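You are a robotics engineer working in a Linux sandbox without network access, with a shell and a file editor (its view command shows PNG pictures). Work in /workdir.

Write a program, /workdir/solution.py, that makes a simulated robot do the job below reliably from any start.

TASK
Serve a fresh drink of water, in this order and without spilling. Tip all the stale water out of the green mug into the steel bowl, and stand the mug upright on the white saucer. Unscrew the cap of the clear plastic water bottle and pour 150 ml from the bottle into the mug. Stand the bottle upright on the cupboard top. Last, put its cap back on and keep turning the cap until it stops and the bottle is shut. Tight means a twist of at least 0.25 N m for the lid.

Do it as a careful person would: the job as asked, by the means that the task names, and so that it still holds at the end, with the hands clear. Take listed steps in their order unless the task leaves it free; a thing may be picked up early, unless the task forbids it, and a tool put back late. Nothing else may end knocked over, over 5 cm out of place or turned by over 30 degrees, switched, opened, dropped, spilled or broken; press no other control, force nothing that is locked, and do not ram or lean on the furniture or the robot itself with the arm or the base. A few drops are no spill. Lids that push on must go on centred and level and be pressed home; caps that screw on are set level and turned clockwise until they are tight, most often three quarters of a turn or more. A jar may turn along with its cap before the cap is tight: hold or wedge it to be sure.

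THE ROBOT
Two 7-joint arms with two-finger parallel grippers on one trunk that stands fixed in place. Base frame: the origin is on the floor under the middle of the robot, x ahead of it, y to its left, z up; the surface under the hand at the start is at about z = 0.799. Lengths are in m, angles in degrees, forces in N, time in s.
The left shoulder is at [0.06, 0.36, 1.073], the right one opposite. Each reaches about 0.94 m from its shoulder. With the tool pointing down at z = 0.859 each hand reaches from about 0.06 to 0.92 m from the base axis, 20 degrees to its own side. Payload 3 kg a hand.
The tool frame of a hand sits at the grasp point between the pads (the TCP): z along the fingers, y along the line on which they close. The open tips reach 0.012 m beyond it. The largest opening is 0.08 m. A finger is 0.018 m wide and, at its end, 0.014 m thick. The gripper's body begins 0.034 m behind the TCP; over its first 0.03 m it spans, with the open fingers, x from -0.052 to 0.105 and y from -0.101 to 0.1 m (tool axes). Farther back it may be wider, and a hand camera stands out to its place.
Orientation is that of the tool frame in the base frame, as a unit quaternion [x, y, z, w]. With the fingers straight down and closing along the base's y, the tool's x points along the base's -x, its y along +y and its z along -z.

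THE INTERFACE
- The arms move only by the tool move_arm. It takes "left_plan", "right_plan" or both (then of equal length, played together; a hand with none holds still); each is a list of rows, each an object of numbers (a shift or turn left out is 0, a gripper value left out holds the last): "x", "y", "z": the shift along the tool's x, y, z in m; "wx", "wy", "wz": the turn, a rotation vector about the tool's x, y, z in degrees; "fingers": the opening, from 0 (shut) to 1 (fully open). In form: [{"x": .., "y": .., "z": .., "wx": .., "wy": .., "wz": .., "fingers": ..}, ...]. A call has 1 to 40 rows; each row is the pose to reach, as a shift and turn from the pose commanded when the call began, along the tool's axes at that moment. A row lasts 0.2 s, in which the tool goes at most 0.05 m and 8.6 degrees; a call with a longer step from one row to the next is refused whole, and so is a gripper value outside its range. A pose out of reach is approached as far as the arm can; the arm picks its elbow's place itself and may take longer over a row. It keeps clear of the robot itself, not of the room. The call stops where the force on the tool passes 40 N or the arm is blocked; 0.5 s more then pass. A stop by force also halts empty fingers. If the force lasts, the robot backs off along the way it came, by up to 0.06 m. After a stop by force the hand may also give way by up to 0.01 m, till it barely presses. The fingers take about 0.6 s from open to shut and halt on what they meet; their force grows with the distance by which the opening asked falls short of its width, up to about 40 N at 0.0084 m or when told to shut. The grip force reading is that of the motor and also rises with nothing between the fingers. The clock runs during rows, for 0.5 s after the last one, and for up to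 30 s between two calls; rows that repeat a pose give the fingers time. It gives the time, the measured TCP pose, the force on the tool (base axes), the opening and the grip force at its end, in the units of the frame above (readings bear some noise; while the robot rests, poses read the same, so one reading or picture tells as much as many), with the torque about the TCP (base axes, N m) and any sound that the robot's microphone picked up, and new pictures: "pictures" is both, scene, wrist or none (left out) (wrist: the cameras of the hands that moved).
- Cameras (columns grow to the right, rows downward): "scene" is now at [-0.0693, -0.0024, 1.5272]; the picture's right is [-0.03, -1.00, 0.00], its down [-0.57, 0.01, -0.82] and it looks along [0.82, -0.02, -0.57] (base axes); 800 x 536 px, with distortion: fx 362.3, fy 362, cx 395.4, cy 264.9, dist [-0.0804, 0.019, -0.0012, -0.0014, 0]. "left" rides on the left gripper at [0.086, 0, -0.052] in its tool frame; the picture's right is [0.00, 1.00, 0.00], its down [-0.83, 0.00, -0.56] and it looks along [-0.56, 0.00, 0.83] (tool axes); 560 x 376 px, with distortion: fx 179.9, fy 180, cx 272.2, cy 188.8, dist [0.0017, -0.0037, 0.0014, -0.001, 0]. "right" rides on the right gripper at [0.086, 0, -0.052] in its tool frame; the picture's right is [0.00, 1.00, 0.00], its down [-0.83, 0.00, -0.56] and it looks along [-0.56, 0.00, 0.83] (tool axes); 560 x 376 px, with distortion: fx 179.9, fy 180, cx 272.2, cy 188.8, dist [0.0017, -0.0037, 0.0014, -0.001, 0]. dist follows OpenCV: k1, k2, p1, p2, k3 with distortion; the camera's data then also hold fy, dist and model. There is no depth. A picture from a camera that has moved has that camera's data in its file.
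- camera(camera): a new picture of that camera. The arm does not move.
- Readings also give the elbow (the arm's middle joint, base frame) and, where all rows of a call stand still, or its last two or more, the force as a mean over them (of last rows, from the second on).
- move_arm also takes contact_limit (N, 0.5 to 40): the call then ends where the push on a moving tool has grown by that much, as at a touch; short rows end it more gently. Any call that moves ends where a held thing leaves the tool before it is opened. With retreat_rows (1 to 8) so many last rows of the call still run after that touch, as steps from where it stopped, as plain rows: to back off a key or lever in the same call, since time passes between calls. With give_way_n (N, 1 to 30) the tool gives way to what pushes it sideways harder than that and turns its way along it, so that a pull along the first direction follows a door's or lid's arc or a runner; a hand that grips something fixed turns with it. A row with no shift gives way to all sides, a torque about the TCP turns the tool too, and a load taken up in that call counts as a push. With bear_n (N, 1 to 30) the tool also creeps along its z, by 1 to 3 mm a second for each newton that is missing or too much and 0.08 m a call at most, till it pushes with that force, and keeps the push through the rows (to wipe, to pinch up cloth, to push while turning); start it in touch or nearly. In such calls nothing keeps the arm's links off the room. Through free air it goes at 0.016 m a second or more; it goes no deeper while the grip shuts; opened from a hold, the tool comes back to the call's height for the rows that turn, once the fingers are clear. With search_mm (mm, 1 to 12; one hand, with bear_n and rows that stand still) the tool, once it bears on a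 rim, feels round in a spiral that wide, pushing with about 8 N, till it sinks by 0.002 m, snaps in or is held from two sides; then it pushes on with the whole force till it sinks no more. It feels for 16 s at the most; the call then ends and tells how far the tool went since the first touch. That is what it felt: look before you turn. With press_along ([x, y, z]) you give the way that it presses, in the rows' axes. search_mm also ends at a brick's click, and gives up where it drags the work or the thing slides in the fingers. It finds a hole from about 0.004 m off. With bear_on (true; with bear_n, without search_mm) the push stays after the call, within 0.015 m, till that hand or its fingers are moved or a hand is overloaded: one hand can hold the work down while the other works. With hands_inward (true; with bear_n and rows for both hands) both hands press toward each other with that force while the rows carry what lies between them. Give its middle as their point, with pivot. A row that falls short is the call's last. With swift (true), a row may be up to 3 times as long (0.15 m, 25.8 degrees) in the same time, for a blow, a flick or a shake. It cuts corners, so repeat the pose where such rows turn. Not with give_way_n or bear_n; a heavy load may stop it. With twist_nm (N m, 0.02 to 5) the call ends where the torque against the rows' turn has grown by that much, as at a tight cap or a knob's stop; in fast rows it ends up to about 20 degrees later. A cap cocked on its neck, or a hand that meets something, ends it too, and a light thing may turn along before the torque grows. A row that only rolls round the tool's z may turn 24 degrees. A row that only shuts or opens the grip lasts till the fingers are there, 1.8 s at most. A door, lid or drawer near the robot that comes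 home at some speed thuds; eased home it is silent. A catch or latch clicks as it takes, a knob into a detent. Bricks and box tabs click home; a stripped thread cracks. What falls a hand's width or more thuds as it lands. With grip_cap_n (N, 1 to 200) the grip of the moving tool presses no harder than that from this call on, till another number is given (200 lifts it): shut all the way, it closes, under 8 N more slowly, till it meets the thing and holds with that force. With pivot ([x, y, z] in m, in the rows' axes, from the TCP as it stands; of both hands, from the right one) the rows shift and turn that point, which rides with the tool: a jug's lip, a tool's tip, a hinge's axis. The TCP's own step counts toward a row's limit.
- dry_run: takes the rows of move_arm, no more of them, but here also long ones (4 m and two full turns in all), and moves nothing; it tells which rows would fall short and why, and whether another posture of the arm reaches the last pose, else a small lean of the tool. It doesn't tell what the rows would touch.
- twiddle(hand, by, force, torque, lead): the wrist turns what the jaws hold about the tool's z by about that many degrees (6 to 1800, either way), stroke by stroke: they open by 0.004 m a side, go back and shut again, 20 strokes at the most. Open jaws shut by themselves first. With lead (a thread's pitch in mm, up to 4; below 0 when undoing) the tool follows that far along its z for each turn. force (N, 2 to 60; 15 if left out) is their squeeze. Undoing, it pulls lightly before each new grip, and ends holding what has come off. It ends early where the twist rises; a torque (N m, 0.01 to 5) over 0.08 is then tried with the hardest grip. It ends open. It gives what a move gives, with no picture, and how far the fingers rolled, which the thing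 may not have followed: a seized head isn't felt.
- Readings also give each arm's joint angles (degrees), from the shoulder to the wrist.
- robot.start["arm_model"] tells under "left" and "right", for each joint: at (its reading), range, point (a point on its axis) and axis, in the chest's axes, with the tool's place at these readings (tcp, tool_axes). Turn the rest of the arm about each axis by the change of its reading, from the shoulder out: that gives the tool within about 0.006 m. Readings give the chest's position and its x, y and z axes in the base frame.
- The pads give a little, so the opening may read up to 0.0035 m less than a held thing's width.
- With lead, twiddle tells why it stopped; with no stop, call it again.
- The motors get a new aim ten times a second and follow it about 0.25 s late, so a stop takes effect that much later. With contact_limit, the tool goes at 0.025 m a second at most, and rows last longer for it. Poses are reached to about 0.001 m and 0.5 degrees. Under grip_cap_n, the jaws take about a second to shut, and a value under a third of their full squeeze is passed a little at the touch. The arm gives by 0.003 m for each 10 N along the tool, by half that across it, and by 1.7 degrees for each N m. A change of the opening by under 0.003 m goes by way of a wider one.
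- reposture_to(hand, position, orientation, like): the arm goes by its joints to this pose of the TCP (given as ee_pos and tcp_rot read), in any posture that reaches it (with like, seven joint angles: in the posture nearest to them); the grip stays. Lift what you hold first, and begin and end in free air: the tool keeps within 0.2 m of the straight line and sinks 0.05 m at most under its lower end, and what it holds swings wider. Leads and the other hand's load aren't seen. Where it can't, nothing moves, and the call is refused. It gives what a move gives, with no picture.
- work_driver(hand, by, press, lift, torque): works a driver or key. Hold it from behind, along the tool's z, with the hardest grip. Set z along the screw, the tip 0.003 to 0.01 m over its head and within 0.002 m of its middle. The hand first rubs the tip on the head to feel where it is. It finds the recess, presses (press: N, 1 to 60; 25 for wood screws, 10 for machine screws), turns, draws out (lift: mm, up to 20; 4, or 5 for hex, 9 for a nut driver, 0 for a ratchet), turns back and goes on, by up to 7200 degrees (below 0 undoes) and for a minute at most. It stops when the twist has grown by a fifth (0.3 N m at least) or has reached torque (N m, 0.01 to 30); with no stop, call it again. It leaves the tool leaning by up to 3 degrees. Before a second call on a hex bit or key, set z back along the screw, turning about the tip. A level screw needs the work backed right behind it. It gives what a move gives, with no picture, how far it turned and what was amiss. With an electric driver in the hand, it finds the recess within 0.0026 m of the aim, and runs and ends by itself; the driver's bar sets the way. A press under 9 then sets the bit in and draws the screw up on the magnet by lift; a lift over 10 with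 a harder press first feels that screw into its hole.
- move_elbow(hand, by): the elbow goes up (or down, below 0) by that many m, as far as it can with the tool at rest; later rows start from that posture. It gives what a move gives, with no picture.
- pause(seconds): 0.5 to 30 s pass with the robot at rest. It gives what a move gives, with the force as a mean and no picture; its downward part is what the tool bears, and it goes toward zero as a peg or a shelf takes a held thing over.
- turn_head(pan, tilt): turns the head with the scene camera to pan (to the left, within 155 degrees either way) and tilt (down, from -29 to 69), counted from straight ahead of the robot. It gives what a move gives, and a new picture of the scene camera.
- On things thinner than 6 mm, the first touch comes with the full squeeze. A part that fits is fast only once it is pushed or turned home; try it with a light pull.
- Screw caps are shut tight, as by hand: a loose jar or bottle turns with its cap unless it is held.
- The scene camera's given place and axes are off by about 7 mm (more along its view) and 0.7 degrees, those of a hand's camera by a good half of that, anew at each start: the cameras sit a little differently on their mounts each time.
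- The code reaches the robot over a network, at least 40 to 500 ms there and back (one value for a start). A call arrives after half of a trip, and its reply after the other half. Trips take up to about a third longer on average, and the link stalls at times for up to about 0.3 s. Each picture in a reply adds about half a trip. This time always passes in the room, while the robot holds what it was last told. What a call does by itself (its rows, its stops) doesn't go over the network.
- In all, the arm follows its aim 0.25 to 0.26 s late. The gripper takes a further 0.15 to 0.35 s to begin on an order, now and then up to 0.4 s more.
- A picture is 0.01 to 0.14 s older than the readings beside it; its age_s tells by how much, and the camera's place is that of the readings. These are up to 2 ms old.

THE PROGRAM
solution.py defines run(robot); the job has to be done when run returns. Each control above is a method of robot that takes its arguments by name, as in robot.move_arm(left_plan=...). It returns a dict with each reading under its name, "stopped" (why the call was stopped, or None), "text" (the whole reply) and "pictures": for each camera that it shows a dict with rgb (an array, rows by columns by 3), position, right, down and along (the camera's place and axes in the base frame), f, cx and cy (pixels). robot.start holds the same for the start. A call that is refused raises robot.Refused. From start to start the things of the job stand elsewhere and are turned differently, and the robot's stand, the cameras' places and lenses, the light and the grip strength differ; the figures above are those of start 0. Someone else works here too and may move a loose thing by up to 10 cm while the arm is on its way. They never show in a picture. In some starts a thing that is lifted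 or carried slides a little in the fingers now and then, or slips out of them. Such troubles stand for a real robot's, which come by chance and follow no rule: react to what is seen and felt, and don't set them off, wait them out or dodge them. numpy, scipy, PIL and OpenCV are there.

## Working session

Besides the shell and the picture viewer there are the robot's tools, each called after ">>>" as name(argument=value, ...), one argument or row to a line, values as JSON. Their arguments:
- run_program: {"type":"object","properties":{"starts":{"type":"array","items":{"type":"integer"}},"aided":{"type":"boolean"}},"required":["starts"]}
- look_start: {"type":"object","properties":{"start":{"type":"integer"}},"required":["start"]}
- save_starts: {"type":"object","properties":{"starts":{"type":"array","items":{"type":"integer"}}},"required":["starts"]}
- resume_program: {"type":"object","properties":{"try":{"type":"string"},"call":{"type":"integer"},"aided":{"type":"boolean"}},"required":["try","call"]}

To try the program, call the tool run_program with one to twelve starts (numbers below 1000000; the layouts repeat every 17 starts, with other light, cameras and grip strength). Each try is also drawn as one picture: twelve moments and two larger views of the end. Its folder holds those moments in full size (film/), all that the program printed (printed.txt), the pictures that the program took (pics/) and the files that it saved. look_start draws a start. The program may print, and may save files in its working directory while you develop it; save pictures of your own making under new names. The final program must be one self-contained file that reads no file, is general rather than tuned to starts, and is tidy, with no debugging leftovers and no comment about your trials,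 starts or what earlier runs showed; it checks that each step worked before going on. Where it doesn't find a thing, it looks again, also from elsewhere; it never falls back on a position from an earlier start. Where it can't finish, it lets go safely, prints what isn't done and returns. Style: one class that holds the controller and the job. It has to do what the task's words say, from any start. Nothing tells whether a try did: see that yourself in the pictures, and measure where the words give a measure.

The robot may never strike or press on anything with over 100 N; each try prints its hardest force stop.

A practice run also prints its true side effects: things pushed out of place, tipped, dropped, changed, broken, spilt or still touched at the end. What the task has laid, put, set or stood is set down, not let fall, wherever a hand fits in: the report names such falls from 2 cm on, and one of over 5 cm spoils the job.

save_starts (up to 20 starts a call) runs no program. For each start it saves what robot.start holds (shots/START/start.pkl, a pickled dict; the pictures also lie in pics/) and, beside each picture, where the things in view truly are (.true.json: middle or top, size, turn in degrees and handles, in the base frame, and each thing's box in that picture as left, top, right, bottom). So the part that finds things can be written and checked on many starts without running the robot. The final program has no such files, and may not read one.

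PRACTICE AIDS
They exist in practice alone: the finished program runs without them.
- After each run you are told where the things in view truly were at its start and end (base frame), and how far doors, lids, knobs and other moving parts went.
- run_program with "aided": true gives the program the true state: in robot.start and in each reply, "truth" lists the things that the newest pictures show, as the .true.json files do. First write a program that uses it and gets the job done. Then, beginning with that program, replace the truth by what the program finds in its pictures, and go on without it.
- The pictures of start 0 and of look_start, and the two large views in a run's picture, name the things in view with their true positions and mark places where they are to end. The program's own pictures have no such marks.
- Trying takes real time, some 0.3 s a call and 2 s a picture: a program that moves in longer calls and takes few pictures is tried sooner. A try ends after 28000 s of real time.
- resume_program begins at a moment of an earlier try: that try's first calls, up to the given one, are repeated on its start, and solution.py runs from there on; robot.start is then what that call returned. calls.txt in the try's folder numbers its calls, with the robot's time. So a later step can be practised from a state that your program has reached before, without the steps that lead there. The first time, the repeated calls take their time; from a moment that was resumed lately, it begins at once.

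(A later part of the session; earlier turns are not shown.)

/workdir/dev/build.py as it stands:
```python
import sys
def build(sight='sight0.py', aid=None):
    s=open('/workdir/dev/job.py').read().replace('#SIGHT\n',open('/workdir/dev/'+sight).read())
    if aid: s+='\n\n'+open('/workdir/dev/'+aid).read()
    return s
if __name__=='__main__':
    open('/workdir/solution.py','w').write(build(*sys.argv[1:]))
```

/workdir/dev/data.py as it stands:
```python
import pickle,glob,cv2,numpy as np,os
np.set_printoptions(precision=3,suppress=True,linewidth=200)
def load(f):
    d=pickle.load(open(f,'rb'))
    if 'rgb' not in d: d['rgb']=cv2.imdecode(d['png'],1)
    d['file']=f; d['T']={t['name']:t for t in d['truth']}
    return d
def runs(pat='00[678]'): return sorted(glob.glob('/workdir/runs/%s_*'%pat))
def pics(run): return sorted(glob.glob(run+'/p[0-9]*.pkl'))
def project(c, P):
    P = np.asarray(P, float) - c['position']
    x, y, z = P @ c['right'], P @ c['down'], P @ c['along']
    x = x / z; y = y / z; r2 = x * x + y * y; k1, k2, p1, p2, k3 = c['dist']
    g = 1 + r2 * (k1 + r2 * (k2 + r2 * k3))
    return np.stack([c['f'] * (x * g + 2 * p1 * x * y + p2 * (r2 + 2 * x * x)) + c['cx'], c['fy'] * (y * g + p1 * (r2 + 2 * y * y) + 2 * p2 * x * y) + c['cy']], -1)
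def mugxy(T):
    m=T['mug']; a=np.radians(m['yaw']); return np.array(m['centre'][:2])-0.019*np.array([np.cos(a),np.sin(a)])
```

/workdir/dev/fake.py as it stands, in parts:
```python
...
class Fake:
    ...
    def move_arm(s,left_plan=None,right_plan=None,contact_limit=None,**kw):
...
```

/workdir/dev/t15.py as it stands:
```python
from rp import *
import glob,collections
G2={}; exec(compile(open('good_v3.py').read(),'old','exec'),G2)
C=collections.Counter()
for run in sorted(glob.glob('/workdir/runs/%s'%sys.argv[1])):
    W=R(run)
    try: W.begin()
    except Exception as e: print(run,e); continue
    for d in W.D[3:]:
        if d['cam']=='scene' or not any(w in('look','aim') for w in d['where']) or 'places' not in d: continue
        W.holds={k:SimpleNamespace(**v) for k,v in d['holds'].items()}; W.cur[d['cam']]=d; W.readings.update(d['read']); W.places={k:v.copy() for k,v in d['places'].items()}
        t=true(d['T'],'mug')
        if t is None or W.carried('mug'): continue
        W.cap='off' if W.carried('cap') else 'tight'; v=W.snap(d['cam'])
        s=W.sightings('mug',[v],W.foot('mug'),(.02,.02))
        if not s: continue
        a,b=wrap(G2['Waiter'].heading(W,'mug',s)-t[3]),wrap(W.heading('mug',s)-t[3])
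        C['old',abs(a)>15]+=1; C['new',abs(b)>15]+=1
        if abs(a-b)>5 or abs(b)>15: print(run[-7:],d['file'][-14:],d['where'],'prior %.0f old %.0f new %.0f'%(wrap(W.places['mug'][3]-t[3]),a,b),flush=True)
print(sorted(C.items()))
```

```bash
cd /workdir/dev; export OMP_NUM_THREADS=1; (timeout 500 python3 t15.py '010_*' > /tmp/c.txt 2>&1 &) ; timeout 550 python3 fake.py q 3 7 12 | tail -12; sleep 20; cat /tmp/c.txt; python3 build.py sight1.py; diff good_v3.py ../solution.py; python3 -m pyflakes ../solution.py 2>&1 | head; awk 'length>120' ../solution.py | wc -l
```

```text
3 ok cpu 4 sim 568 ml 144 margin 12 [0.1, 0.05] 1 ['eight, the bottle has given 150 ml.']
7 ok cpu 17 sim 606 ml 149 margin 8 [0.25, 0.05] 1 ['eight, the bottle has given 153 ml.']
12 ok cpu 8 sim 604 ml 148 margin 6 [0.1, 0.05] 1 ['eight, the bottle has given 150 ml.']
start41 /p071_left.pkl ['take', 'aim', 'look'] prior 0 old -48 new 0
start42 /p169_left.pkl ['take', 'aim', 'look'] prior -1 old 5 new -1
start42 /p223_left.pkl ['take', 'aim', 'look'] prior -1 old 5 new -1
start42 /p259_left.pkl ['take', 'aim', 'look'] prior 2 old 8 new 2
start42 /p295_left.pkl ['take', 'aim', 'look'] prior -1 old 8 new -1
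start49 /p068_left.pkl ['take', 'aim', 'look'] prior -1 old -40 new -40
[(('new', np.False_), 229), (('new', np.True_), 1), (('old', np.False_), 228), (('old', np.True_), 2)]
13a14
> PAST_CAP = 0.27             # from farther aside, the cap in a hand hides what it watches
507c508,509
<         ray = np.array([spot[0], spot[1] + self.aside * OUTWARD[hand]]) - self.shoulder(hand)
---
>         aside = min(self.aside, PAST_CAP) if self.holds[hand].name else self.aside
>         ray = np.array([spot[0], spot[1] + aside * OUTWARD[hand]]) - self.shoulder(hand)
690a693,699
>     @staticmethod
>     def pierces(lines, name, foot):
>         """Which lines of sight pass through the body of a thing that stands there."""
>         _, radius, height = max(SHAPES[name], key=lambda part: part[1] * part[2])
>         inside = np.linalg.norm(lines[..., :2] - foot[:2], axis=-1) < radius + 0.005
>         return (inside & (np.abs(lines[..., 2] - foot[2] - height / 2) < height / 2 + 0.006)).any(0)
> 
692c701,704
<         """Where the thing's handle points; the way it last did if that cannot be seen."""
---
>         """Where the thing's handle points; the way it last did if that cannot be seen.
> 
>         Its own body and the bottle's green print look like a handle, so they do not count.
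>         """
694d705
<         _, radius, height = max(SHAPES[name], key=lambda part: part[1] * part[2])
701,703c712,715
<             lines = handles + np.arange(-0.24, 0.24, 0.008)[:, None, None, None] * rays
<             on_body = (np.linalg.norm(lines[..., :2], axis=-1) < radius + 0.005) \
<                 & (np.abs(lines[..., 2] - height / 2) < height / 2 + 0.006)
---
>             lines = foot + handles + np.arange(-0.24, 0.24, 0.008)[:, None, None, None] * rays
>             covered = self.pierces(lines, name, foot)
>             if 'bottle' in self.doubts:
>                 covered |= self.pierces(lines, 'bottle', self.foot('bottle'))
705c717
<             votes = votes + np.nansum(shown * ~on_body.any(0), 1)
---
>             votes = votes + np.nansum(shown * ~covered, 1)
python3.13: No module named pyflakes
0
```

>>> run_program(
  starts=[95,96,97,98,99,100,101,102,103,104,105,109],
)

```text
start 95: the program ran to its end; ended at 729 s after 292 calls; force stops 0; side effects: none; picture: runs/021_start95/film.png
truly, at the start (base frame, m): mug middle [0.634, 0.054, 0.847], turned -140.0 degrees; steel bowl middle [0.875, 0.016, 0.835], turned -177.0 degrees; saucer middle [0.647, -0.126, 0.81], turned -172.0 degrees; water bottle middle [0.661, 0.301, 0.906], turned -145.0 degrees; cupboard top top [0.791, -0.15, 0.8], turned -90.0 degrees; lid middle [0.661, 0.301, 1.01], turned -145.0 degrees; box lid middle [0.711, -0.32, 0.897], turned -90.0 degrees; kettle lid middle [0.832, 0.295, 1.015], turned to -0.0 degrees (shut 0.0, open 82.0); gift box middle [0.711, -0.32, 0.848], turned -90.0 degrees; kettle switch middle [0.734, 0.242, 0.838], turned to 0.0 degrees (shut 0.0, open 14.0); dial middle [0.921, -0.21, 0.848], turned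 to 0.0 degrees (shut 0.0, open 355.0)
truly, at the end (base frame, m): mug middle [0.659, -0.138, 0.854], turned -35.0 degrees; steel bowl middle [0.875, 0.016, 0.835], turned -177.0 degrees; saucer middle [0.647, -0.126, 0.81], turned -172.0 degrees; water bottle middle [0.644, 0.059, 0.906], turned -166.0 degrees; cupboard top top [0.791, -0.15, 0.8], turned -90.0 degrees; kettle lid middle [0.832, 0.295, 1.015], turned to -0.0 degrees (shut 0.0, open 82.0); box lid middle [0.711, -0.32, 0.897], turned -90.0 degrees; gift box middle [0.711, -0.32, 0.848], turned -90.0 degrees; surface cleaner bottle trigger middle [0.911, -0.613, 1.025], turned to -0.0 degrees (shut 0.0, open 20.0); kettle middle [0.831, 0.267, 0.914], turned -90.0 degrees; kettle base plug middle [1.008, 0.39, 0.94], turned -90.0 degrees; tongs middle [0.845, -0.345, 0.815], turned -90.0 degrees; kettle switch middle [0.734, 0.242, 0.838], turned to 0.0 degrees (shut 0.0, open 14.0); dial middle [0.921, -0.21, 0.848], turned to 0.0 degrees (shut 0.0, open 355.0); kettle base middle [0.831, 0.298, 0.811], turned -90.0 degrees; lid middle [0.644, 0.059, 1.01], turned -108.0 degrees
truly, parts that move: kettle lid turns from 0 (shut) to 82 (open) degrees: -0 at the start, -0 to -0 on the way, -0 at the end; kettle switch turns from 0 (shut) to 14 (open) degrees: 0 at the start, 0 to 0 on the way, 0 at the end; dial turns from 0 (shut) to 355 (open) degrees: 0 at the start, 0 to 0 on the way, 0 at the end; left cupboard door turns from 0 (shut) to 108 (open) degrees: 0 at the start, 0 to 0 on the way, 0 at the end; surface cleaner bottle trigger turns from 0 (shut) to 20 (open) degrees: -0 at the start, -0 to -0 on the way, -0 at the end
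By its weight, the bottle has given 155 ml.

start 96: the program ran to its end; ended at 717 s after 302 calls; force stops 0; side effects: none; picture: runs/021_start96/film.png
truly, at the start (base frame, m): mug middle [0.627, 0.046, 0.847], turned 14.0 degrees; steel bowl middle [0.879, 0.02, 0.835], turned -176.0 degrees; saucer middle [0.691, -0.108, 0.81], turned -90.0 degrees; water bottle middle [0.641, 0.29, 0.906], turned 92.0 degrees; cupboard top top [0.791, -0.1, 0.8], turned -90.0 degrees; lid middle [0.641, 0.29, 1.01], turned 92.0 degrees; box lid middle [0.711, -0.27, 0.897], turned -90.0 degrees; kettle lid middle [0.832, 0.344, 1.015], turned to -0.0 degrees (shut 0.0, open 82.0); gift box middle [0.711, -0.27, 0.848], turned -90.0 degrees; kettle switch middle [0.735, 0.292, 0.838], turned to 0.0 degrees (shut 0.0, open 14.0)
truly, at the end (base frame, m): mug middle [0.71, -0.115, 0.854], turned -11.0 degrees; steel bowl middle [0.879, 0.02, 0.835], turned -176.0 degrees; saucer middle [0.691, -0.108, 0.81], turned -90.0 degrees; water bottle middle [0.648, 0.062, 0.906], turned 80.0 degrees; cupboard top top [0.791, -0.1, 0.8], turned -90.0 degrees; lid middle [0.648, 0.062, 1.01], turned -179.0 degrees; kettle lid middle [0.832, 0.344, 1.015], turned to -0.0 degrees (shut 0.0, open 82.0); box lid middle [0.711, -0.27, 0.897], turned -90.0 degrees; kettle middle [0.831, 0.316, 0.914], turned -90.0 degrees; gift box middle [0.711, -0.27, 0.848], turned -90.0 degrees; kettle switch middle [0.735, 0.292, 0.838], turned to 0.0 degrees (shut 0.0, open 14.0); tongs middle [0.844, -0.295, 0.815], turned -90.0 degrees; dial middle [0.921, -0.16, 0.848], turned to 0.0 degrees (shut 0.0, open 355.0); surface cleaner bottle trigger middle [0.911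, -0.564, 1.025], turned to -0.0 degrees (shut 0.0, open 20.0); kitchen timer middle [0.921, -0.16, 0.817], turned -90.0 degrees; kettle base middle [0.831, 0.348, 0.811], turned -90.0 degrees
truly, parts that move: kettle lid turns from 0 (shut) to 82 (open) degrees: -0 at the start, -0 to -0 on the way, -0 at the end; kettle switch turns from 0 (shut) to 14 (open) degrees: 0 at the start, 0 to 0 on the way, 0 at the end; dial turns from 0 (shut) to 355 (open) degrees: 0 at the start, 0 to 0 on the way, 0 at the end; left cupboard door turns from 0 (shut) to 108 (open) degrees: 0 at the start, 0 to 0 on the way, 0 at the end; surface cleaner bottle trigger turns from 0 (shut) to 20 (open) degrees: -0 at the start, -0 to -0 on the way, -0 at the end
Trouble: the bottle has slid too far in the fingers
By its weight, the bottle has given 148 ml.

start 97: the program ran to its end; ended at 670 s after 242 calls; force stops 0; side effects: none; picture: runs/021_start97/film.png
truly, at the start (base frame, m): mug middle [0.675, -0.022, 0.847], turned 76.0 degrees; steel bowl middle [0.955, -0.116, 0.835], turned -96.0 degrees; saucer middle [0.769, -0.185, 0.81], turned 84.0 degrees; water bottle middle [0.722, 0.326, 0.906], turned -39.0 degrees; cupboard top top [0.841, -0.2, 0.8], turned -90.0 degrees; lid middle [0.722, 0.326, 1.01], turned -39.0 degrees; box lid middle [0.761, -0.37, 0.897], turned -90.0 degrees; kettle lid middle [0.882, 0.244, 1.015], turned to -0.0 degrees (shut 0.0, open 82.0); gift box middle [0.761, -0.37, 0.848], turned -90.0 degrees; kettle switch middle [0.785, 0.192, 0.838], turned to 0.0 degrees (shut 0.0, open 14.0)
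truly, at the end (base frame, m): mug middle [0.782, -0.171, 0.854], turned 42.0 degrees; steel bowl middle [0.955, -0.116, 0.835], turned -96.0 degrees; saucer middle [0.769, -0.185, 0.81], turned 84.0 degrees; water bottle middle [0.695, -0.011, 0.906], turned -75.0 degrees; cupboard top top [0.841, -0.2, 0.8], turned -90.0 degrees; box lid middle [0.761, -0.37, 0.897], turned -90.0 degrees; kettle lid middle [0.882, 0.244, 1.015], turned to -0.0 degrees (shut 0.0, open 82.0); gift box middle [0.761, -0.37, 0.848], turned -90.0 degrees; lid middle [0.695, -0.011, 1.01], turned 30.0 degrees; tongs middle [0.894, -0.395, 0.815], turned -90.0 degrees; kettle middle [0.881, 0.216, 0.914], turned -90.0 degrees; kettle base plug middle [1.058, 0.34, 0.94], turned -90.0 degrees; surface cleaner bottle trigger middle [0.961, -0.664, 1.025], turned to -0.0 degrees (shut 0.0, open 20.0); dial middle [0.971, -0.26, 0.848], turned to 0.0 degrees (shut 0.0, open 355.0)
truly, parts that move: kettle lid turns from 0 (shut) to 82 (open) degrees: -0 at the start, -0 to -0 on the way, -0 at the end; kettle switch turns from 0 (shut) to 14 (open) degrees: 0 at the start, 0 to 0 on the way, 0 at the end; dial turns from 0 (shut) to 355 (open) degrees: 0 at the start, 0 to 0 on the way, 0 at the end; left cupboard door turns from 0 (shut) to 108 (open) degrees: 0 at the start, 0 to 0 on the way, 0 at the end; surface cleaner bottle trigger turns from 0 (shut) to 20 (open) degrees: -0 at the start, -0 to -0 on the way, -0 at the end
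By its weight, the bottle has given 146 ml.

start 98: the program ran to its end; ended at 642 s after 256 calls; force stops 0; side effects: none; picture: runs/021_start98/film.png
truly, at the start (base frame, m): mug middle [0.692, 0.008, 0.847], turned 47.0 degrees; steel bowl middle [0.91, -0.056, 0.835], turned -165.0 degrees; saucer middle [0.667, -0.206, 0.81], turned -180.0 degrees; water bottle middle [0.607, 0.159, 0.906], turned 10.0 degrees; cupboard top top [0.791, -0.2, 0.8], turned -90.0 degrees; lid middle [0.607, 0.159, 1.01], turned 10.0 degrees; kettle lid middle [0.832, 0.245, 1.015], turned to -0.0 degrees (shut 0.0, open 82.0); box lid middle [0.711, -0.37, 0.897], turned -90.0 degrees; kettle switch middle [0.734, 0.192, 0.838], turned to 0.0 degrees (shut 0.0, open 14.0); kettle middle [0.831, 0.217, 0.914], turned -90.0 degrees; gift box middle [0.711, -0.37, 0.848], turned -90.0 degrees; kettle base middle [0.831, 0.248, 0.811], turned -90.0 degrees
truly, at the end (base frame, m): mug middle [0.678, -0.197, 0.854], turned 30.0 degrees; steel bowl middle [0.91, -0.056, 0.835], turned -165.0 degrees; saucer middle [0.667, -0.206, 0.81], turned -180.0 degrees; water bottle middle [0.645, 0.065, 0.906], turned 13.0 degrees; cupboard top top [0.791, -0.2, 0.8], turned -90.0 degrees; kettle lid middle [0.832, 0.245, 1.015], turned to -0.0 degrees (shut 0.0, open 82.0); box lid middle [0.711, -0.37, 0.897], turned -90.0 degrees; gift box middle [0.711, -0.37, 0.848], turned -90.0 degrees; kettle base plug middle [1.008, 0.34, 0.94], turned -90.0 degrees; tongs middle [0.845, -0.395, 0.815], turned -90.0 degrees; kettle middle [0.831, 0.217, 0.914], turned -90.0 degrees; dial middle [0.921, -0.26, 0.848], turned to 0.0 degrees (shut 0.0, open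 355.0); surface cleaner bottle trigger middle [0.911, -0.663, 1.025], turned to -0.0 degrees (shut 0.0, open 20.0); kitchen timer middle [0.921, -0.26, 0.817], turned -90.0 degrees; lid middle [0.645, 0.065, 1.01], turned 122.0 degrees
truly, parts that move: kettle lid turns from 0 (shut) to 82 (open) degrees: -0 at the start, -0 to -0 on the way, -0 at the end; kettle switch turns from 0 (shut) to 14 (open) degrees: 0 at the start, 0 to 0 on the way, 0 at the end; dial turns from 0 (shut) to 355 (open) degrees: 0 at the start, 0 to 0 on the way, 0 at the end; left cupboard door turns from 0 (shut) to 108 (open) degrees: 0 at the start, 0 to 0 on the way, 0 at the end; surface cleaner bottle trigger turns from 0 (shut) to 20 (open) degrees: -0 at the start, -0 to -0 on the way, -0 at the end
By its weight, the bottle has given 150 ml.

start 99: the program ran to its end; ended at 725 s after 290 calls; force stops 0; side effects: none; picture: runs/021_start99/film.png
truly, at the start (base frame, m): mug middle [0.735, 0.05, 0.847], turned -151.0 degrees; steel bowl middle [0.929, -0.056, 0.835], turned 1.0 degrees; saucer middle [0.689, -0.111, 0.81], turned -8.0 degrees; water bottle middle [0.667, 0.359, 0.906], turned 150.0 degrees; cupboard top top [0.841, -0.15, 0.8], turned -90.0 degrees; lid middle [0.667, 0.359, 1.01], turned 150.0 degrees; kettle lid middle [0.882, 0.295, 1.015], turned to -0.0 degrees (shut 0.0, open 82.0); box lid middle [0.761, -0.32, 0.897], turned -90.0 degrees; kettle switch middle [0.784, 0.242, 0.838], turned to 0.0 degrees (shut 0.0, open 14.0)
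truly, at the end (base frame, m): mug middle [0.703, -0.121, 0.854], turned -34.0 degrees; steel bowl middle [0.929, -0.056, 0.835], turned 1.0 degrees; saucer middle [0.689, -0.111, 0.81], turned -8.0 degrees; water bottle middle [0.681, 0.025, 0.906], turned 127.0 degrees; cupboard top top [0.841, -0.15, 0.8], turned -90.0 degrees; kettle lid middle [0.882, 0.295, 1.015], turned to -0.0 degrees (shut 0.0, open 82.0); box lid middle [0.761, -0.32, 0.897], turned -90.0 degrees; gift box middle [0.761, -0.32, 0.848], turned -90.0 degrees; kettle middle [0.881, 0.267, 0.914], turned -90.0 degrees; surface cleaner bottle trigger middle [0.961, -0.613, 1.025], turned to -0.0 degrees (shut 0.0, open 20.0); lid middle [0.681, 0.025, 1.01], turned -127.0 degrees; tongs middle [0.895, -0.345, 0.815], turned -90.0 degrees; kettle base plug middle [1.058, 0.39, 0.94], turned -90.0 degrees; kettle switch middle [0.784, 0.242, 0.838], turned to 0.0 degrees (shut 0.0, open 14.0)
truly, parts that move: kettle lid turns from 0 (shut) to 82 (open) degrees: -0 at the start, -0 to -0 on the way, -0 at the end; kettle switch turns from 0 (shut) to 14 (open) degrees: 0 at the start, 0 to 0 on the way, 0 at the end; dial turns from 0 (shut) to 355 (open) degrees: 0 at the start, 0 to 0 on the way, 0 at the end; left cupboard door turns from 0 (shut) to 108 (open) degrees: 0 at the start, 0 to 0 on the way, 0 at the end; surface cleaner bottle trigger turns from 0 (shut) to 20 (open) degrees: -0 at the start, -0 to -0 on the way, -0 at the end
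By its weight, the bottle has given 157 ml.

start 100: the program ran to its end; ended at 744 s after 322 calls; force stops 0; side effects: none; picture: runs/021_start100/film.png
truly, at the start (base frame, m): mug middle [0.712, 0.029, 0.847], turned 150.0 degrees; steel bowl middle [0.91, -0.004, 0.835], turned 180.0 degrees; saucer middle [0.691, -0.158, 0.81], turned -90.0 degrees; water bottle middle [0.603, 0.137, 0.906], turned 87.0 degrees; cupboard top top [0.791, -0.15, 0.8], turned -90.0 degrees; lid middle [0.603, 0.137, 1.01], turned 87.0 degrees; kettle lid middle [0.832, 0.295, 1.015], turned to -0.0 degrees (shut 0.0, open 82.0); kettle switch middle [0.734, 0.242, 0.838], turned to 0.0 degrees (shut 0.0, open 14.0); kettle middle [0.831, 0.267, 0.914], turned -90.0 degrees; box lid middle [0.711, -0.32, 0.897], turned -90.0 degrees; kettle base middle [0.831, 0.298, 0.811], turned -90.0 degrees; gift box middle [0.711, -0.32, 0.848], turned -90.0 degrees; kettle base plug middle [1.008, 0.39, 0.94], turned -90.0 degrees
truly, at the end (base frame, m): mug middle [0.708, -0.146, 0.854], turned 32.0 degrees; steel bowl middle [0.91, -0.004, 0.835], turned 180.0 degrees; saucer middle [0.691, -0.158, 0.81], turned -90.0 degrees; water bottle middle [0.65, 0.061, 0.906], turned 84.0 degrees; cupboard top top [0.791, -0.15, 0.8], turned -90.0 degrees; kettle lid middle [0.832, 0.295, 1.015], turned to -0.0 degrees (shut 0.0, open 82.0); lid middle [0.65, 0.061, 1.01], turned -158.0 degrees; box lid middle [0.711, -0.32, 0.897], turned -90.0 degrees; kettle middle [0.831, 0.267, 0.914], turned -90.0 degrees; kettle switch middle [0.734, 0.242, 0.838], turned to 0.0 degrees (shut 0.0, open 14.0); gift box middle [0.711, -0.32, 0.848], turned -90.0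 degrees; dial middle [0.921, -0.21, 0.848], turned to 0.0 degrees (shut 0.0, open 355.0); tongs middle [0.845, -0.345, 0.815], turned -90.0 degrees; kettle base middle [0.831, 0.298, 0.811], turned -90.0 degrees; kettle base plug middle [1.008, 0.39, 0.94], turned -90.0 degrees; kitchen timer middle [0.921, -0.21, 0.817], turned -90.0 degrees
truly, parts that move: kettle lid turns from 0 (shut) to 82 (open) degrees: -0 at the start, -0 to -0 on the way, -0 at the end; kettle switch turns from 0 (shut) to 14 (open) degrees: 0 at the start, 0 to 0 on the way, 0 at the end; dial turns from 0 (shut) to 355 (open) degrees: 0 at the start, 0 to 0 on the way, 0 at the end; left cupboard door turns from 0 (shut) to 108 (open) degrees: 0 at the start, 0 to 0 on the way, 0 at the end; surface cleaner bottle trigger turns from 0 (shut) to 20 (open) degrees: -0 at the start, -0 to -0 on the way, -0 at the end
Trouble: the bottle has slid too far in the fingers
By its weight, the bottle has given 153 ml.

start 101: the program ran to its end; ended at 718 s after 292 calls; force stops 0; side effects: none; picture: runs/021_start101/film.png
truly, at the start (base frame, m): mug middle [0.642, 0.022, 0.847], turned -88.0 degrees; steel bowl middle [0.926, 0.008, 0.835], turned 59.0 degrees; saucer middle [0.716, -0.136, 0.81], turned 89.0 degrees; water bottle middle [0.622, 0.137, 0.906], turned 177.0 degrees; cupboard top top [0.791, -0.15, 0.8], turned -90.0 degrees; lid middle [0.622, 0.137, 1.01], turned 176.0 degrees; kettle lid middle [0.832, 0.295, 1.015], turned to -0.0 degrees (shut 0.0, open 82.0); box lid middle [0.711, -0.32, 0.897], turned -90.0 degrees; gift box middle [0.711, -0.32, 0.848], turned -90.0 degrees; kettle switch middle [0.734, 0.242, 0.838], turned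 to 0.0 degrees (shut 0.0, open 14.0); kettle middle [0.831, 0.267, 0.914], turned -90.0 degrees; kettle base middle [0.831, 0.298, 0.811], turned -90.0 degrees
truly, at the end (base frame, m): mug middle [0.732, -0.151, 0.854], turned -47.0 degrees; steel bowl middle [0.926, 0.008, 0.835], turned 59.0 degrees; saucer middle [0.716, -0.136, 0.81], turned 88.0 degrees; water bottle middle [0.654, 0.066, 0.906], turned -171.0 degrees; cupboard top top [0.791, -0.15, 0.8], turned -90.0 degrees; kettle lid middle [0.832, 0.295, 1.015], turned to -0.0 degrees (shut 0.0, open 82.0); box lid middle [0.711, -0.32, 0.897], turned -90.0 degrees; gift box middle [0.711, -0.32, 0.848], turned -90.0 degrees; surface cleaner bottle trigger middle [0.911, -0.613, 1.025], turned to -0.0 degrees (shut 0.0, open 20.0); kettle middle [0.831, 0.267, 0.914], turned -90.0 degrees; kettle base plug middle [1.008, 0.39, 0.94], turned -90.0 degrees; tongs middle [0.845, -0.345, 0.815], turned -90.0 degrees; kettle switch middle [0.734, 0.242, 0.838], turned to 0.0 degrees (shut 0.0, open 14.0); dial middle [0.921, -0.21, 0.848], turned to 0.0 degrees (shut 0.0, open 355.0); kettle base middle [0.831, 0.298, 0.811], turned -90.0 degrees; lid middle [0.654, 0.066, 1.01], turned -64.0 degrees
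truly, parts that move: kettle lid turns from 0 (shut) to 82 (open) degrees: -0 at the start, -0 to -0 on the way, -0 at the end; kettle switch turns from 0 (shut) to 14 (open) degrees: 0 at the start, 0 to 0 on the way, 0 at the end; dial turns from 0 (shut) to 355 (open) degrees: 0 at the start, 0 to 0 on the way, 0 at the end; left cupboard door turns from 0 (shut) to 108 (open) degrees: 0 at the start, 0 to 0 on the way, 0 at the end; surface cleaner bottle trigger turns from 0 (shut) to 20 (open) degrees: -0 at the start, -0 to -0 on the way, -0 at the end
By its weight, the bottle has given 155 ml.

start 102: the program ran to its end; ended at 717 s after 293 calls; force stops 0; side effects: none; picture: runs/021_start102/film.png
truly, at the start (base frame, m): mug middle [0.637, 0.049, 0.847], turned -147.0 degrees; steel bowl middle [0.895, 0.079, 0.835], turned 164.0 degrees; saucer middle [0.691, -0.108, 0.81], turned -90.0 degrees; water bottle middle [0.645, 0.173, 0.906], turned 3.0 degrees; cupboard top top [0.791, -0.1, 0.8], turned -90.0 degrees; lid middle [0.645, 0.173, 1.01], turned 3.0 degrees; box lid middle [0.711, -0.27, 0.897], turned -90.0 degrees; kettle lid middle [0.832, 0.345, 1.015], turned to -0.0 degrees (shut 0.0, open 82.0); gift box middle [0.711, -0.27, 0.848], turned -90.0 degrees; kettle switch middle [0.734, 0.292, 0.838], turned to 0.0 degrees (shut 0.0, open 14.0); dial middle [0.921, -0.16, 0.848], turned to 0.0 degrees (shut 0.0, open 355.0); kettle middle [0.831, 0.317, 0.914], turned -90.0 degrees; tongs middle [0.845, -0.295, 0.815], turned -90.0 degrees
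truly, at the end (base frame, m): mug middle [0.794, -0.081, 0.854], turned -35.0 degrees; steel bowl middle [0.895, 0.079, 0.835], turned 164.0 degrees; saucer middle [0.776, -0.068, 0.81], turned -91.0 degrees; water bottle middle [0.648, 0.075, 0.906], turned -5.0 degrees; cupboard top top [0.791, -0.1, 0.8], turned -90.0 degrees; kettle lid middle [0.832, 0.345, 1.015], turned to -0.0 degrees (shut 0.0, open 82.0); box lid middle [0.711, -0.27, 0.897], turned -90.0 degrees; surface cleaner bottle trigger middle [0.911, -0.563, 1.025], turned to -0.0 degrees (shut 0.0, open 20.0); kettle middle [0.831, 0.317, 0.914], turned -90.0 degrees; gift box middle [0.711, -0.27, 0.848], turned -90.0 degrees; kettle base plug middle [1.008, 0.44, 0.94], turned -90.0 degrees; kettle switch middle [0.734, 0.292, 0.838], turned to 0.0 degrees (shut 0.0, open 14.0); tongs middle [0.845, -0.295, 0.815], turned -90.0 degrees; kettle base middle [0.831, 0.348, 0.811], turned -90.0 degrees; lid middle [0.648, 0.075, 1.01], turned 104.0 degrees; sponge middle [0.911, -0.43, 0.816]
truly, parts that move: kettle lid turns from 0 (shut) to 82 (open) degrees: -0 at the start, -0 to -0 on the way, -0 at the end; kettle switch turns from 0 (shut) to 14 (open) degrees: 0 at the start, 0 to 0 on the way, 0 at the end; dial turns from 0 (shut) to 355 (open) degrees: 0 at the start, 0 to 0 on the way, 0 at the end; surface cleaner bottle trigger turns from 0 (shut) to 20 (open) degrees: -0 at the start, -0 to -0 on the way, -0 at the end; left cupboard door turns from 0 (shut) to 108 (open) degrees: 0 at the start, 0 to 0 on the way, 0 at the end
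By its weight, the bottle has given 152 ml.

start 103: the program ran to its end; ended at 755 s after 295 calls; force stops 0; side effects: none; picture: runs/021_start103/film.png
truly, at the start (base frame, m): mug middle [0.626, 0.003, 0.847], turned -112.0 degrees; steel bowl middle [0.915, -0.042, 0.835], turned -34.0 degrees; saucer middle [0.691, -0.158, 0.81], turned -90.0 degrees; water bottle middle [0.626, 0.26, 0.906], turned -2.0 degrees; cupboard top top [0.791, -0.15, 0.8], turned -90.0 degrees; lid middle [0.626, 0.26, 1.01], turned -2.0 degrees; box lid middle [0.711, -0.32, 0.897], turned -90.0 degrees; kettle lid middle [0.832, 0.294, 1.015], turned to -0.0 degrees (shut 0.0, open 82.0); gift box middle [0.711, -0.32, 0.848], turned -90.0 degrees; kettle switch middle [0.735, 0.242, 0.838], turned to 0.0 degrees (shut 0.0, open 14.0); kettle middle [0.831, 0.266, 0.914], turned -90.0 degrees
truly, at the end (base frame, m): mug middle [0.705, -0.172, 0.854], turned -42.0 degrees; steel bowl middle [0.915, -0.042, 0.835], turned -34.0 degrees; saucer middle [0.691, -0.158, 0.81], turned -90.0 degrees; water bottle middle [0.652, 0.069, 0.906], turned -12.0 degrees; cupboard top top [0.791, -0.15, 0.8], turned -90.0 degrees; kettle lid middle [0.832, 0.294, 1.015], turned to -0.0 degrees (shut 0.0, open 82.0); box lid middle [0.711, -0.32, 0.897], turned -90.0 degrees; gift box middle [0.711, -0.32, 0.848], turned -90.0 degrees; surface cleaner bottle trigger middle [0.911, -0.614, 1.025], turned to -0.0 degrees (shut 0.0, open 20.0); kettle middle [0.831, 0.266, 0.914], turned -90.0 degrees; kettle base plug middle [1.008, 0.39, 0.94], turned -90.0 degrees; tongs middle [0.844, -0.345, 0.815], turned -90.0 degrees; kettle switch middle [0.735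, 0.242, 0.838], turned to 0.0 degrees (shut 0.0, open 14.0); dial middle [0.921, -0.21, 0.848], turned to 0.0 degrees (shut 0.0, open 355.0); lid middle [0.652, 0.069, 1.01], turned 101.0 degrees; kettle base middle [0.831, 0.298, 0.811], turned -90.0 degrees
truly, parts that move: kettle lid turns from 0 (shut) to 82 (open) degrees: -0 at the start, -0 to -0 on the way, -0 at the end; kettle switch turns from 0 (shut) to 14 (open) degrees: 0 at the start, 0 to 0 on the way, 0 at the end; dial turns from 0 (shut) to 355 (open) degrees: 0 at the start, 0 to 0 on the way, 0 at the end; left cupboard door turns from 0 (shut) to 108 (open) degrees: 0 at the start, 0 to 0 on the way, 0 at the end; surface cleaner bottle trigger turns from 0 (shut) to 20 (open) degrees: -0 at the start, -0 to -0 on the way, -0 at the end
By its weight, the bottle has given 156 ml.

start 104: the program ran to its end; ended at 880 s after 312 calls; force stops 0; side effects: none; picture: runs/021_start104/film.png
truly, at the start (base frame, m): mug middle [0.77, 0.07, 0.847], turned -103.0 degrees; steel bowl middle [0.937, 0.034, 0.835], turned 175.0 degrees; saucer middle [0.668, -0.136, 0.81], turned -98.0 degrees; water bottle middle [0.674, 0.252, 0.906], turned -145.0 degrees; cupboard top top [0.791, -0.15, 0.8], turned -90.0 degrees; lid middle [0.674, 0.252, 1.01], turned -145.0 degrees; kettle lid middle [0.832, 0.295, 1.015], turned to -0.0 degrees (shut 0.0, open 82.0); box lid middle [0.711, -0.32, 0.897], turned -90.0 degrees; kettle switch middle [0.734, 0.242, 0.838], turned to 0.0 degrees (shut 0.0, open 14.0); kettle middle [0.831, 0.267, 0.914], turned -90.0 degrees; gift box middle [0.711, -0.32, 0.848], turned -90.0 degrees; kettle base middle [0.831, 0.298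, 0.811], turned -90.0 degrees; kettle base plug middle [1.008, 0.39, 0.94], turned -90.0 degrees
truly, at the end (base frame, m): mug middle [0.681, -0.144, 0.854], turned -35.0 degrees; steel bowl middle [0.937, 0.034, 0.835], turned 175.0 degrees; saucer middle [0.668, -0.136, 0.81], turned -98.0 degrees; water bottle middle [0.648, 0.065, 0.906], turned -164.0 degrees; cupboard top top [0.791, -0.15, 0.8], turned -90.0 degrees; kettle lid middle [0.832, 0.295, 1.015], turned to -0.0 degrees (shut 0.0, open 82.0); box lid middle [0.711, -0.32, 0.897], turned -90.0 degrees; gift box middle [0.711, -0.32, 0.848], turned -90.0 degrees; surface cleaner bottle trigger middle [0.911, -0.613, 1.025], turned to -0.0 degrees (shut 0.0, open 20.0); kettle middle [0.831, 0.267, 0.914], turned -90.0 degrees; kettle base plug middle [1.008, 0.39, 0.94], turned -90.0 degrees; tongs middle [0.845, -0.345, 0.815], turned -90.0 degrees; kettle switch middle [0.734, 0.242, 0.838], turned to 0.0 degrees (shut 0.0, open 14.0); dial middle [0.921, -0.21, 0.848], turned to 0.0 degrees (shut 0.0, open 355.0); kettle base middle [0.831, 0.298, 0.811], turned -90.0 degrees; lid middle [0.648, 0.065, 1.01], turned -78.0 degrees
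truly, parts that move: kettle lid turns from 0 (shut) to 82 (open) degrees: -0 at the start, -0 to -0 on the way, -0 at the end; kettle switch turns from 0 (shut) to 14 (open) degrees: 0 at the start, 0 to 0 on the way, 0 at the end; dial turns from 0 (shut) to 355 (open) degrees: 0 at the start, 0 to 0 on the way, 0 at the end; left cupboard door turns from 0 (shut) to 108 (open) degrees: 0 at the start, 0 to 0 on the way, 0 at the end; surface cleaner bottle trigger turns from 0 (shut) to 20 (open) degrees: -0 at the start, -0 to -0 on the way, -0 at the end
By its weight, the bottle has given 151 ml.

start 105: the program ran to its end; ended at 721 s after 271 calls; force stops 0; side effects: none; picture: runs/021_start105/film.png
truly, at the start (base frame, m): mug middle [0.653, 0.141, 0.847], turned -50.0 degrees; steel bowl middle [0.903, 0.006, 0.835], turned -64.0 degrees; saucer middle [0.691, -0.158, 0.81], turned -90.0 degrees; water bottle middle [0.668, 0.357, 0.906], turned 172.0 degrees; cupboard top top [0.791, -0.15, 0.8], turned -90.0 degrees; lid middle [0.668, 0.357, 1.01], turned 172.0 degrees; kettle lid middle [0.832, 0.295, 1.015], turned to -0.0 degrees (shut 0.0, open 82.0); box lid middle [0.711, -0.32, 0.897], turned -90.0 degrees; gift box middle [0.711, -0.32, 0.848], turned -90.0 degrees
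truly, at the end (base frame, m): mug middle [0.695, -0.177, 0.854], turned -77.0 degrees; steel bowl middle [0.903, 0.006, 0.835], turned -63.0 degrees; saucer middle [0.691, -0.158, 0.81], turned -90.0 degrees; water bottle middle [0.645, 0.064, 0.906], turned 145.0 degrees; cupboard top top [0.791, -0.15, 0.8], turned -90.0 degrees; kettle lid middle [0.832, 0.295, 1.015], turned to -0.0 degrees (shut 0.0, open 82.0); box lid middle [0.711, -0.32, 0.897], turned -90.0 degrees; gift box middle [0.711, -0.32, 0.848], turned -90.0 degrees; surface cleaner bottle trigger middle [0.911, -0.613, 1.025], turned to -0.0 degrees (shut 0.0, open 20.0); kettle middle [0.831, 0.267, 0.914], turned -90.0 degrees; kettle base plug middle [1.008, 0.39, 0.94], turned -90.0 degrees; tongs middle [0.845, -0.345, 0.815], turned -90.0 degrees; kettle switch middle [0.734, 0.242, 0.838], turned to 0.0 degrees (shut 0.0, open 14.0); dial middle [0.921, -0.21, 0.848], turned to 0.0 degrees (shut 0.0, open 355.0); kettle base middle [0.831, 0.298, 0.811], turned -90.0 degrees; lid middle [0.645, 0.064, 1.01], turned -126.0 degrees
truly, parts that move: kettle lid turns from 0 (shut) to 82 (open) degrees: -0 at the start, -0 to -0 on the way, -0 at the end; dial turns from 0 (shut) to 355 (open) degrees: 0 at the start, 0 to 0 on the way, 0 at the end; kettle switch turns from 0 (shut) to 14 (open) degrees: 0 at the start, 0 to 0 on the way, 0 at the end; left cupboard door turns from 0 (shut) to 108 (open) degrees: 0 at the start, 0 to 0 on the way, 0 at the end; surface cleaner bottle trigger turns from 0 (shut) to 20 (open) degrees: -0 at the start, -0 to -0 on the way, -0 at the end
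By its weight, the bottle has given 159 ml.

start 109: the program ran to its end; ended at 738 s after 293 calls; force stops 0; side effects: none; picture: runs/021_start109/film.png
truly, at the start (base frame, m): mug middle [0.643, 0.203, 0.847], turned 171.0 degrees; steel bowl middle [0.911, -0.002, 0.835], turned -56.0 degrees; saucer middle [0.657, -0.133, 0.81], turned 180.0 degrees; water bottle middle [0.615, 0.096, 0.906], turned 160.0 degrees; cupboard top top [0.791, -0.15, 0.8], turned -90.0 degrees; lid middle [0.615, 0.096, 1.01], turned 160.0 degrees; kettle lid middle [0.832, 0.295, 1.015], turned to -0.0 degrees (shut 0.0, open 82.0); box lid middle [0.711, -0.32, 0.897], turned -90.0 degrees; kettle switch middle [0.734, 0.242, 0.838], turned to 0.0 degrees (shut 0.0, open 14.0); kettle middle [0.831, 0.267, 0.914], turned -90.0 degrees; gift box middle [0.711, -0.32, 0.848], turned -90.0 degrees
truly, at the end (base frame, m): mug middle [0.676, -0.13, 0.854], turned 16.0 degrees; steel bowl middle [0.911, -0.002, 0.835], turned -56.0 degrees; saucer middle [0.657, -0.133, 0.81], turned 180.0 degrees; water bottle middle [0.647, 0.062, 0.906], turned 160.0 degrees; cupboard top top [0.791, -0.15, 0.8], turned -90.0 degrees; kettle lid middle [0.832, 0.295, 1.015], turned to -0.0 degrees (shut 0.0, open 82.0); box lid middle [0.711, -0.32, 0.897], turned -90.0 degrees; gift box middle [0.711, -0.32, 0.848], turned -90.0 degrees; surface cleaner bottle trigger middle [0.911, -0.613, 1.025], turned to -0.0 degrees (shut 0.0, open 20.0); kettle middle [0.831, 0.267, 0.914], turned -90.0 degrees; kettle base plug middle [1.008, 0.39, 0.94], turned -90.0 degrees; tongs middle [0.845, -0.345, 0.815], turned -90.0 degrees; kettle switch middle [0.734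, 0.242, 0.838], turned to 0.0 degrees (shut 0.0, open 14.0); dial middle [0.921, -0.21, 0.848], turned to 0.0 degrees (shut 0.0, open 355.0); kettle base middle [0.831, 0.298, 0.811], turned -90.0 degrees; lid middle [0.647, 0.062, 1.01], turned -92.0 degrees
truly, parts that move: kettle lid turns from 0 (shut) to 82 (open) degrees: -0 at the start, -0 to -0 on the way, -0 at the end; kettle switch turns from 0 (shut) to 14 (open) degrees: 0 at the start, 0 to 0 on the way, 0 at the end; dial turns from 0 (shut) to 355 (open) degrees: 0 at the start, 0 to 0 on the way, 0 at the end; left cupboard door turns from 0 (shut) to 108 (open) degrees: 0 at the start, 0 to 0 on the way, 0 at the end; surface cleaner bottle trigger turns from 0 (shut) to 20 (open) degrees: -0 at the start, -0 to -0 on the way, -0 at the end
By its weight, the bottle has given 150 ml.
```

View /workdir/runs/021_start102/film.png

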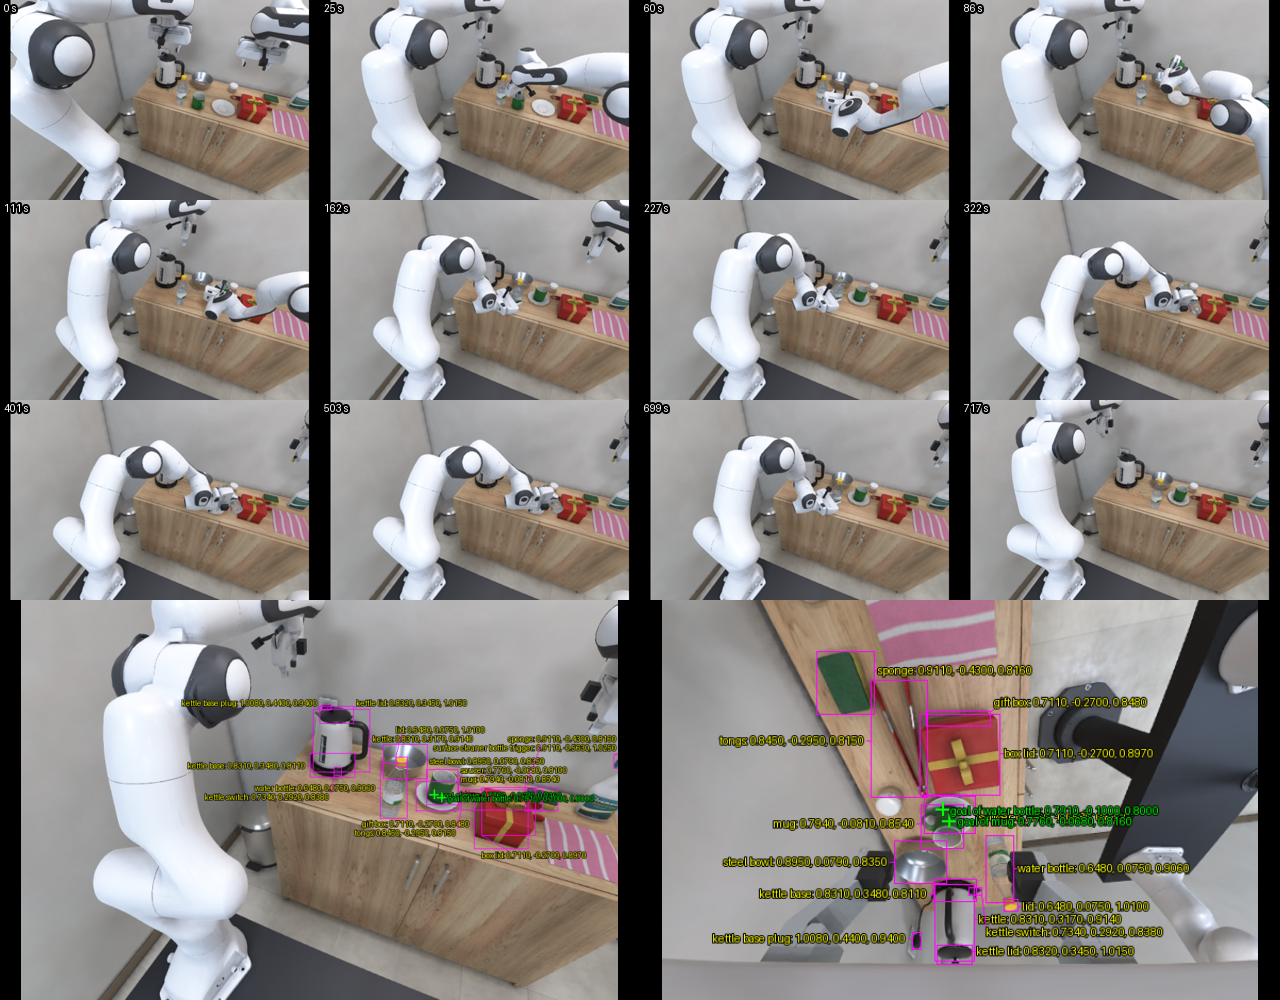

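```bash
cd /workdir; cp solution.py dev/good_v4.py; tail -26 runs/021_start95/calls.txt | tr '\n' ';'; echo; tail -26 runs/021_start109/calls.txt | tr '\n' ';'; echo; for r in runs/014_*; do echo $r; grep -A3 -E "twiddle" $r/log.txt | grep -E "twiddle" | tail -1 | sed 's/.*STOP//' | cut -c1-170; grep -E "^ +(lid|water bottle) " $r/log.txt | tail -2 | cut -c12-90 | tr '\n' ' '; echo; done
```

```text
267 664.9 s move_arm;268 665.1 s camera;269 666.2 s move_arm;270 668.5 s move_arm;271 671.0 s move_arm;272 673.5 s move_arm;273 675.9 s move_arm;274 677.5 s move_arm;275 678.4 s move_arm;276 702.1 s twiddle;277 703.2 s pause;278 704.4 s move_arm;279 706.0 s move_arm;280 708.8 s move_arm;281 710.6 s reposture_to;282 711.9 s move_arm;283 712.9 s move_arm;284 714.1 s move_arm;285 716.7 s pause;286 717.7 s move_arm;287 719.3 s move_arm;288 723.9 s move_arm;289 728.0 s reposture_to;290 728.1 s camera;291 728.3 s camera;292 728.5 s camera;
268 681.9 s move_arm;269 682.0 s camera;270 683.3 s move_arm;271 686.0 s move_arm;272 688.4 s move_arm;273 690.8 s move_arm;274 693.3 s move_arm;275 694.7 s move_arm;276 695.5 s move_arm;277 709.7 s twiddle;278 710.8 s pause;279 712.0 s move_arm;280 713.6 s move_arm;281 716.4 s move_arm;282 720.9 s reposture_to;283 721.9 s move_arm;284 722.9 s move_arm;285 724.1 s move_arm;286 726.7 s pause;287 727.7 s move_arm;288 729.3 s move_arm;289 733.7 s move_arm;290 737.8 s reposture_to;291 737.9 s camera;292 738.1 s camera;293 738.2 s camera;
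runs/014_start42
 the twist at the wrist rose to the torque asked for | fingers rolled: 2.0 | strokes: 2
 water bottle ([0.647, 0.074, 0.906], -35.0, 0, {})  lid ([0.647, 0.074, 1.01], 76.0, 0, {}) 
runs/014_start47
 the twist at the wrist rose to the torque asked for | fingers rolled: 2.0 | strokes: 2
 water bottle ([0.648, 0.064, 0.906], 13.0, 0, {})  lid ([0.648, 0.064, 1.01], 128.0, 0, {}) 
runs/014_start50
 the twist at the wrist rose to the torque asked for | fingers rolled: 10.0 | strokes: 2
 water bottle ([0.647, 0.064, 0.906], 175.0, 0, {})  lid ([0.647, 0.064, 1.01], -76.0, 0, {}) 
runs/014_start51
 the twist at the wrist rose to the torque asked for | fingers rolled: 27.0 | strokes: 2
 water bottle ([0.646, 0.062, 0.906], -5.0, 0, {})  lid ([0.646, 0.062, 1.01], 79.0, 0, {}) 
runs/014_start52
 the twist at the wrist rose to the torque asked for | fingers rolled: 2.0 | strokes: 2
 water bottle ([0.65, 0.062, 0.906], -10.0, 0, {})  lid ([0.65, 0.062, 1.01], 103.0, 0, {}) 
runs/014_start53
 the twist at the wrist rose to the torque asked for | fingers rolled: 2.0 | strokes: 2
 water bottle ([0.649, 0.064, 0.906], -164.0, 0, {})  lid ([0.649, 0.064, 1.01], -52.0, 0, {}) 
runs/014_start54
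 the twist at the wrist rose to the torque asked for | fingers rolled: 44.0 | strokes: 3
 lid ([0.646, 0.078, 1.01], -150.0, 0, {})  water bottle ([0.646, 0.078, 0.906], 145.0, 0, {}) 
runs/014_start55
 the twist at the wrist rose to the torque asked for | fingers rolled: 69.0 | strokes: 4
 water bottle ([0.654, 0.08, 0.906], -84.0, 0, {})  lid ([0.654, 0.08, 1.01], -38.0, 0, {}) 
runs/014_start56
 the twist at the wrist rose to the torque asked for | fingers rolled: 21.0 | strokes: 2
 water bottle ([0.644, 0.074, 0.906], 54.0, 0, {})  lid ([0.644, 0.074, 1.01], 129.0, 0, {}) 
runs/014_start57
 the twist at the wrist rose to the torque asked for | fingers rolled: 59.0 | strokes: 3
 water bottle ([0.623, 0.16, 0.906], 113.0, 0, {})  lid ([0.623, 0.16, 1.01], 158.0, 0, {}) 
runs/014_start58
 the twist at the wrist rose to the torque asked for | fingers rolled: 2.0 | strokes: 2
 water bottle ([0.65, 0.063, 0.906], 162.0, 0, {})  lid ([0.65, 0.063, 1.01], -90.0, 0, {}) 
```

```bash
cd /workdir/dev; python3 - <<'EOF'
from data import *
for r in runs('014'):
    P=pics(r); a=[];
    for f in P[:3]+P[-3:]:
        T={t['name']:t for t in pickle.load(open(f,'rb'))['truth']}
        if 'lid' in T and 'water bottle' in T: a.append((T['lid'].get('foot_top_z'),(T['lid']['yaw']-T['water bottle']['yaw'])%360))
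    print(r[-2:],a[0],a[-1])
EOF
cd /workdir; cat > solution.py <<'EOF'
import numpy as np
def run(robot):
    def show(tag, r):
        T = r.get('truth') or []
        if isinstance(T, dict): T = T['things']
        print(tag, r.get('right_ft_torque'), r.get('right_gripper_width'), r.get('stopped'),
              [(t['name'], t['yaw'], t.get('foot_top_z')) for t in T if t['name'] in ('lid', 'water bottle')],
              [l for l in r['text'].split('\n') if l.startswith('heard')])
    print([l for l in robot.start['text'].split('\n') if not l.startswith(('left', 'right', 'chest', 'head '))])
    show('shut', robot.move_arm(right_plan=[{'fingers': 0}], grip_cap_n=200, pictures='wrist'))
    for k in range(3):
        show('cw', robot.move_arm(right_plan=[{'wz': 1.0}] * 2, pictures='wrist'))
    for k in range(10):
        show('ccw', robot.move_arm(right_plan=[{'wz': -1.0}, {'wz': -2.0}, {'wz': -3.0}], pictures='wrist'))
EOF
```

```text
42 ([1.003, 1.016], 359.0) ([1.003, 1.016], 111.0)
47 ([1.003, 1.016], 0.0) ([1.003, 1.016], 115.0)
50 ([1.003, 1.016], 0.0) ([1.003, 1.016], 109.0)
51 ([1.003, 1.016], 0.0) ([1.003, 1.016], 0.0)
52 ([1.003, 1.016], 0.0) ([1.003, 1.016], 113.0)
53 ([1.003, 1.016], 0.0) ([1.003, 1.016], 112.0)
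54 ([1.003, 1.016], 0.0) ([1.003, 1.016], 65.0)
55 ([1.003, 1.016], 359.0) ([1.003, 1.016], 46.0)
56 ([1.003, 1.016], 0.0) ([1.003, 1.016], 75.0)
57 ([1.003, 1.016], 0.0) ([1.003, 1.016], 45.0)
58 ([1.003, 1.016], 0.0) ([1.004, 1.017], 108.0)
```

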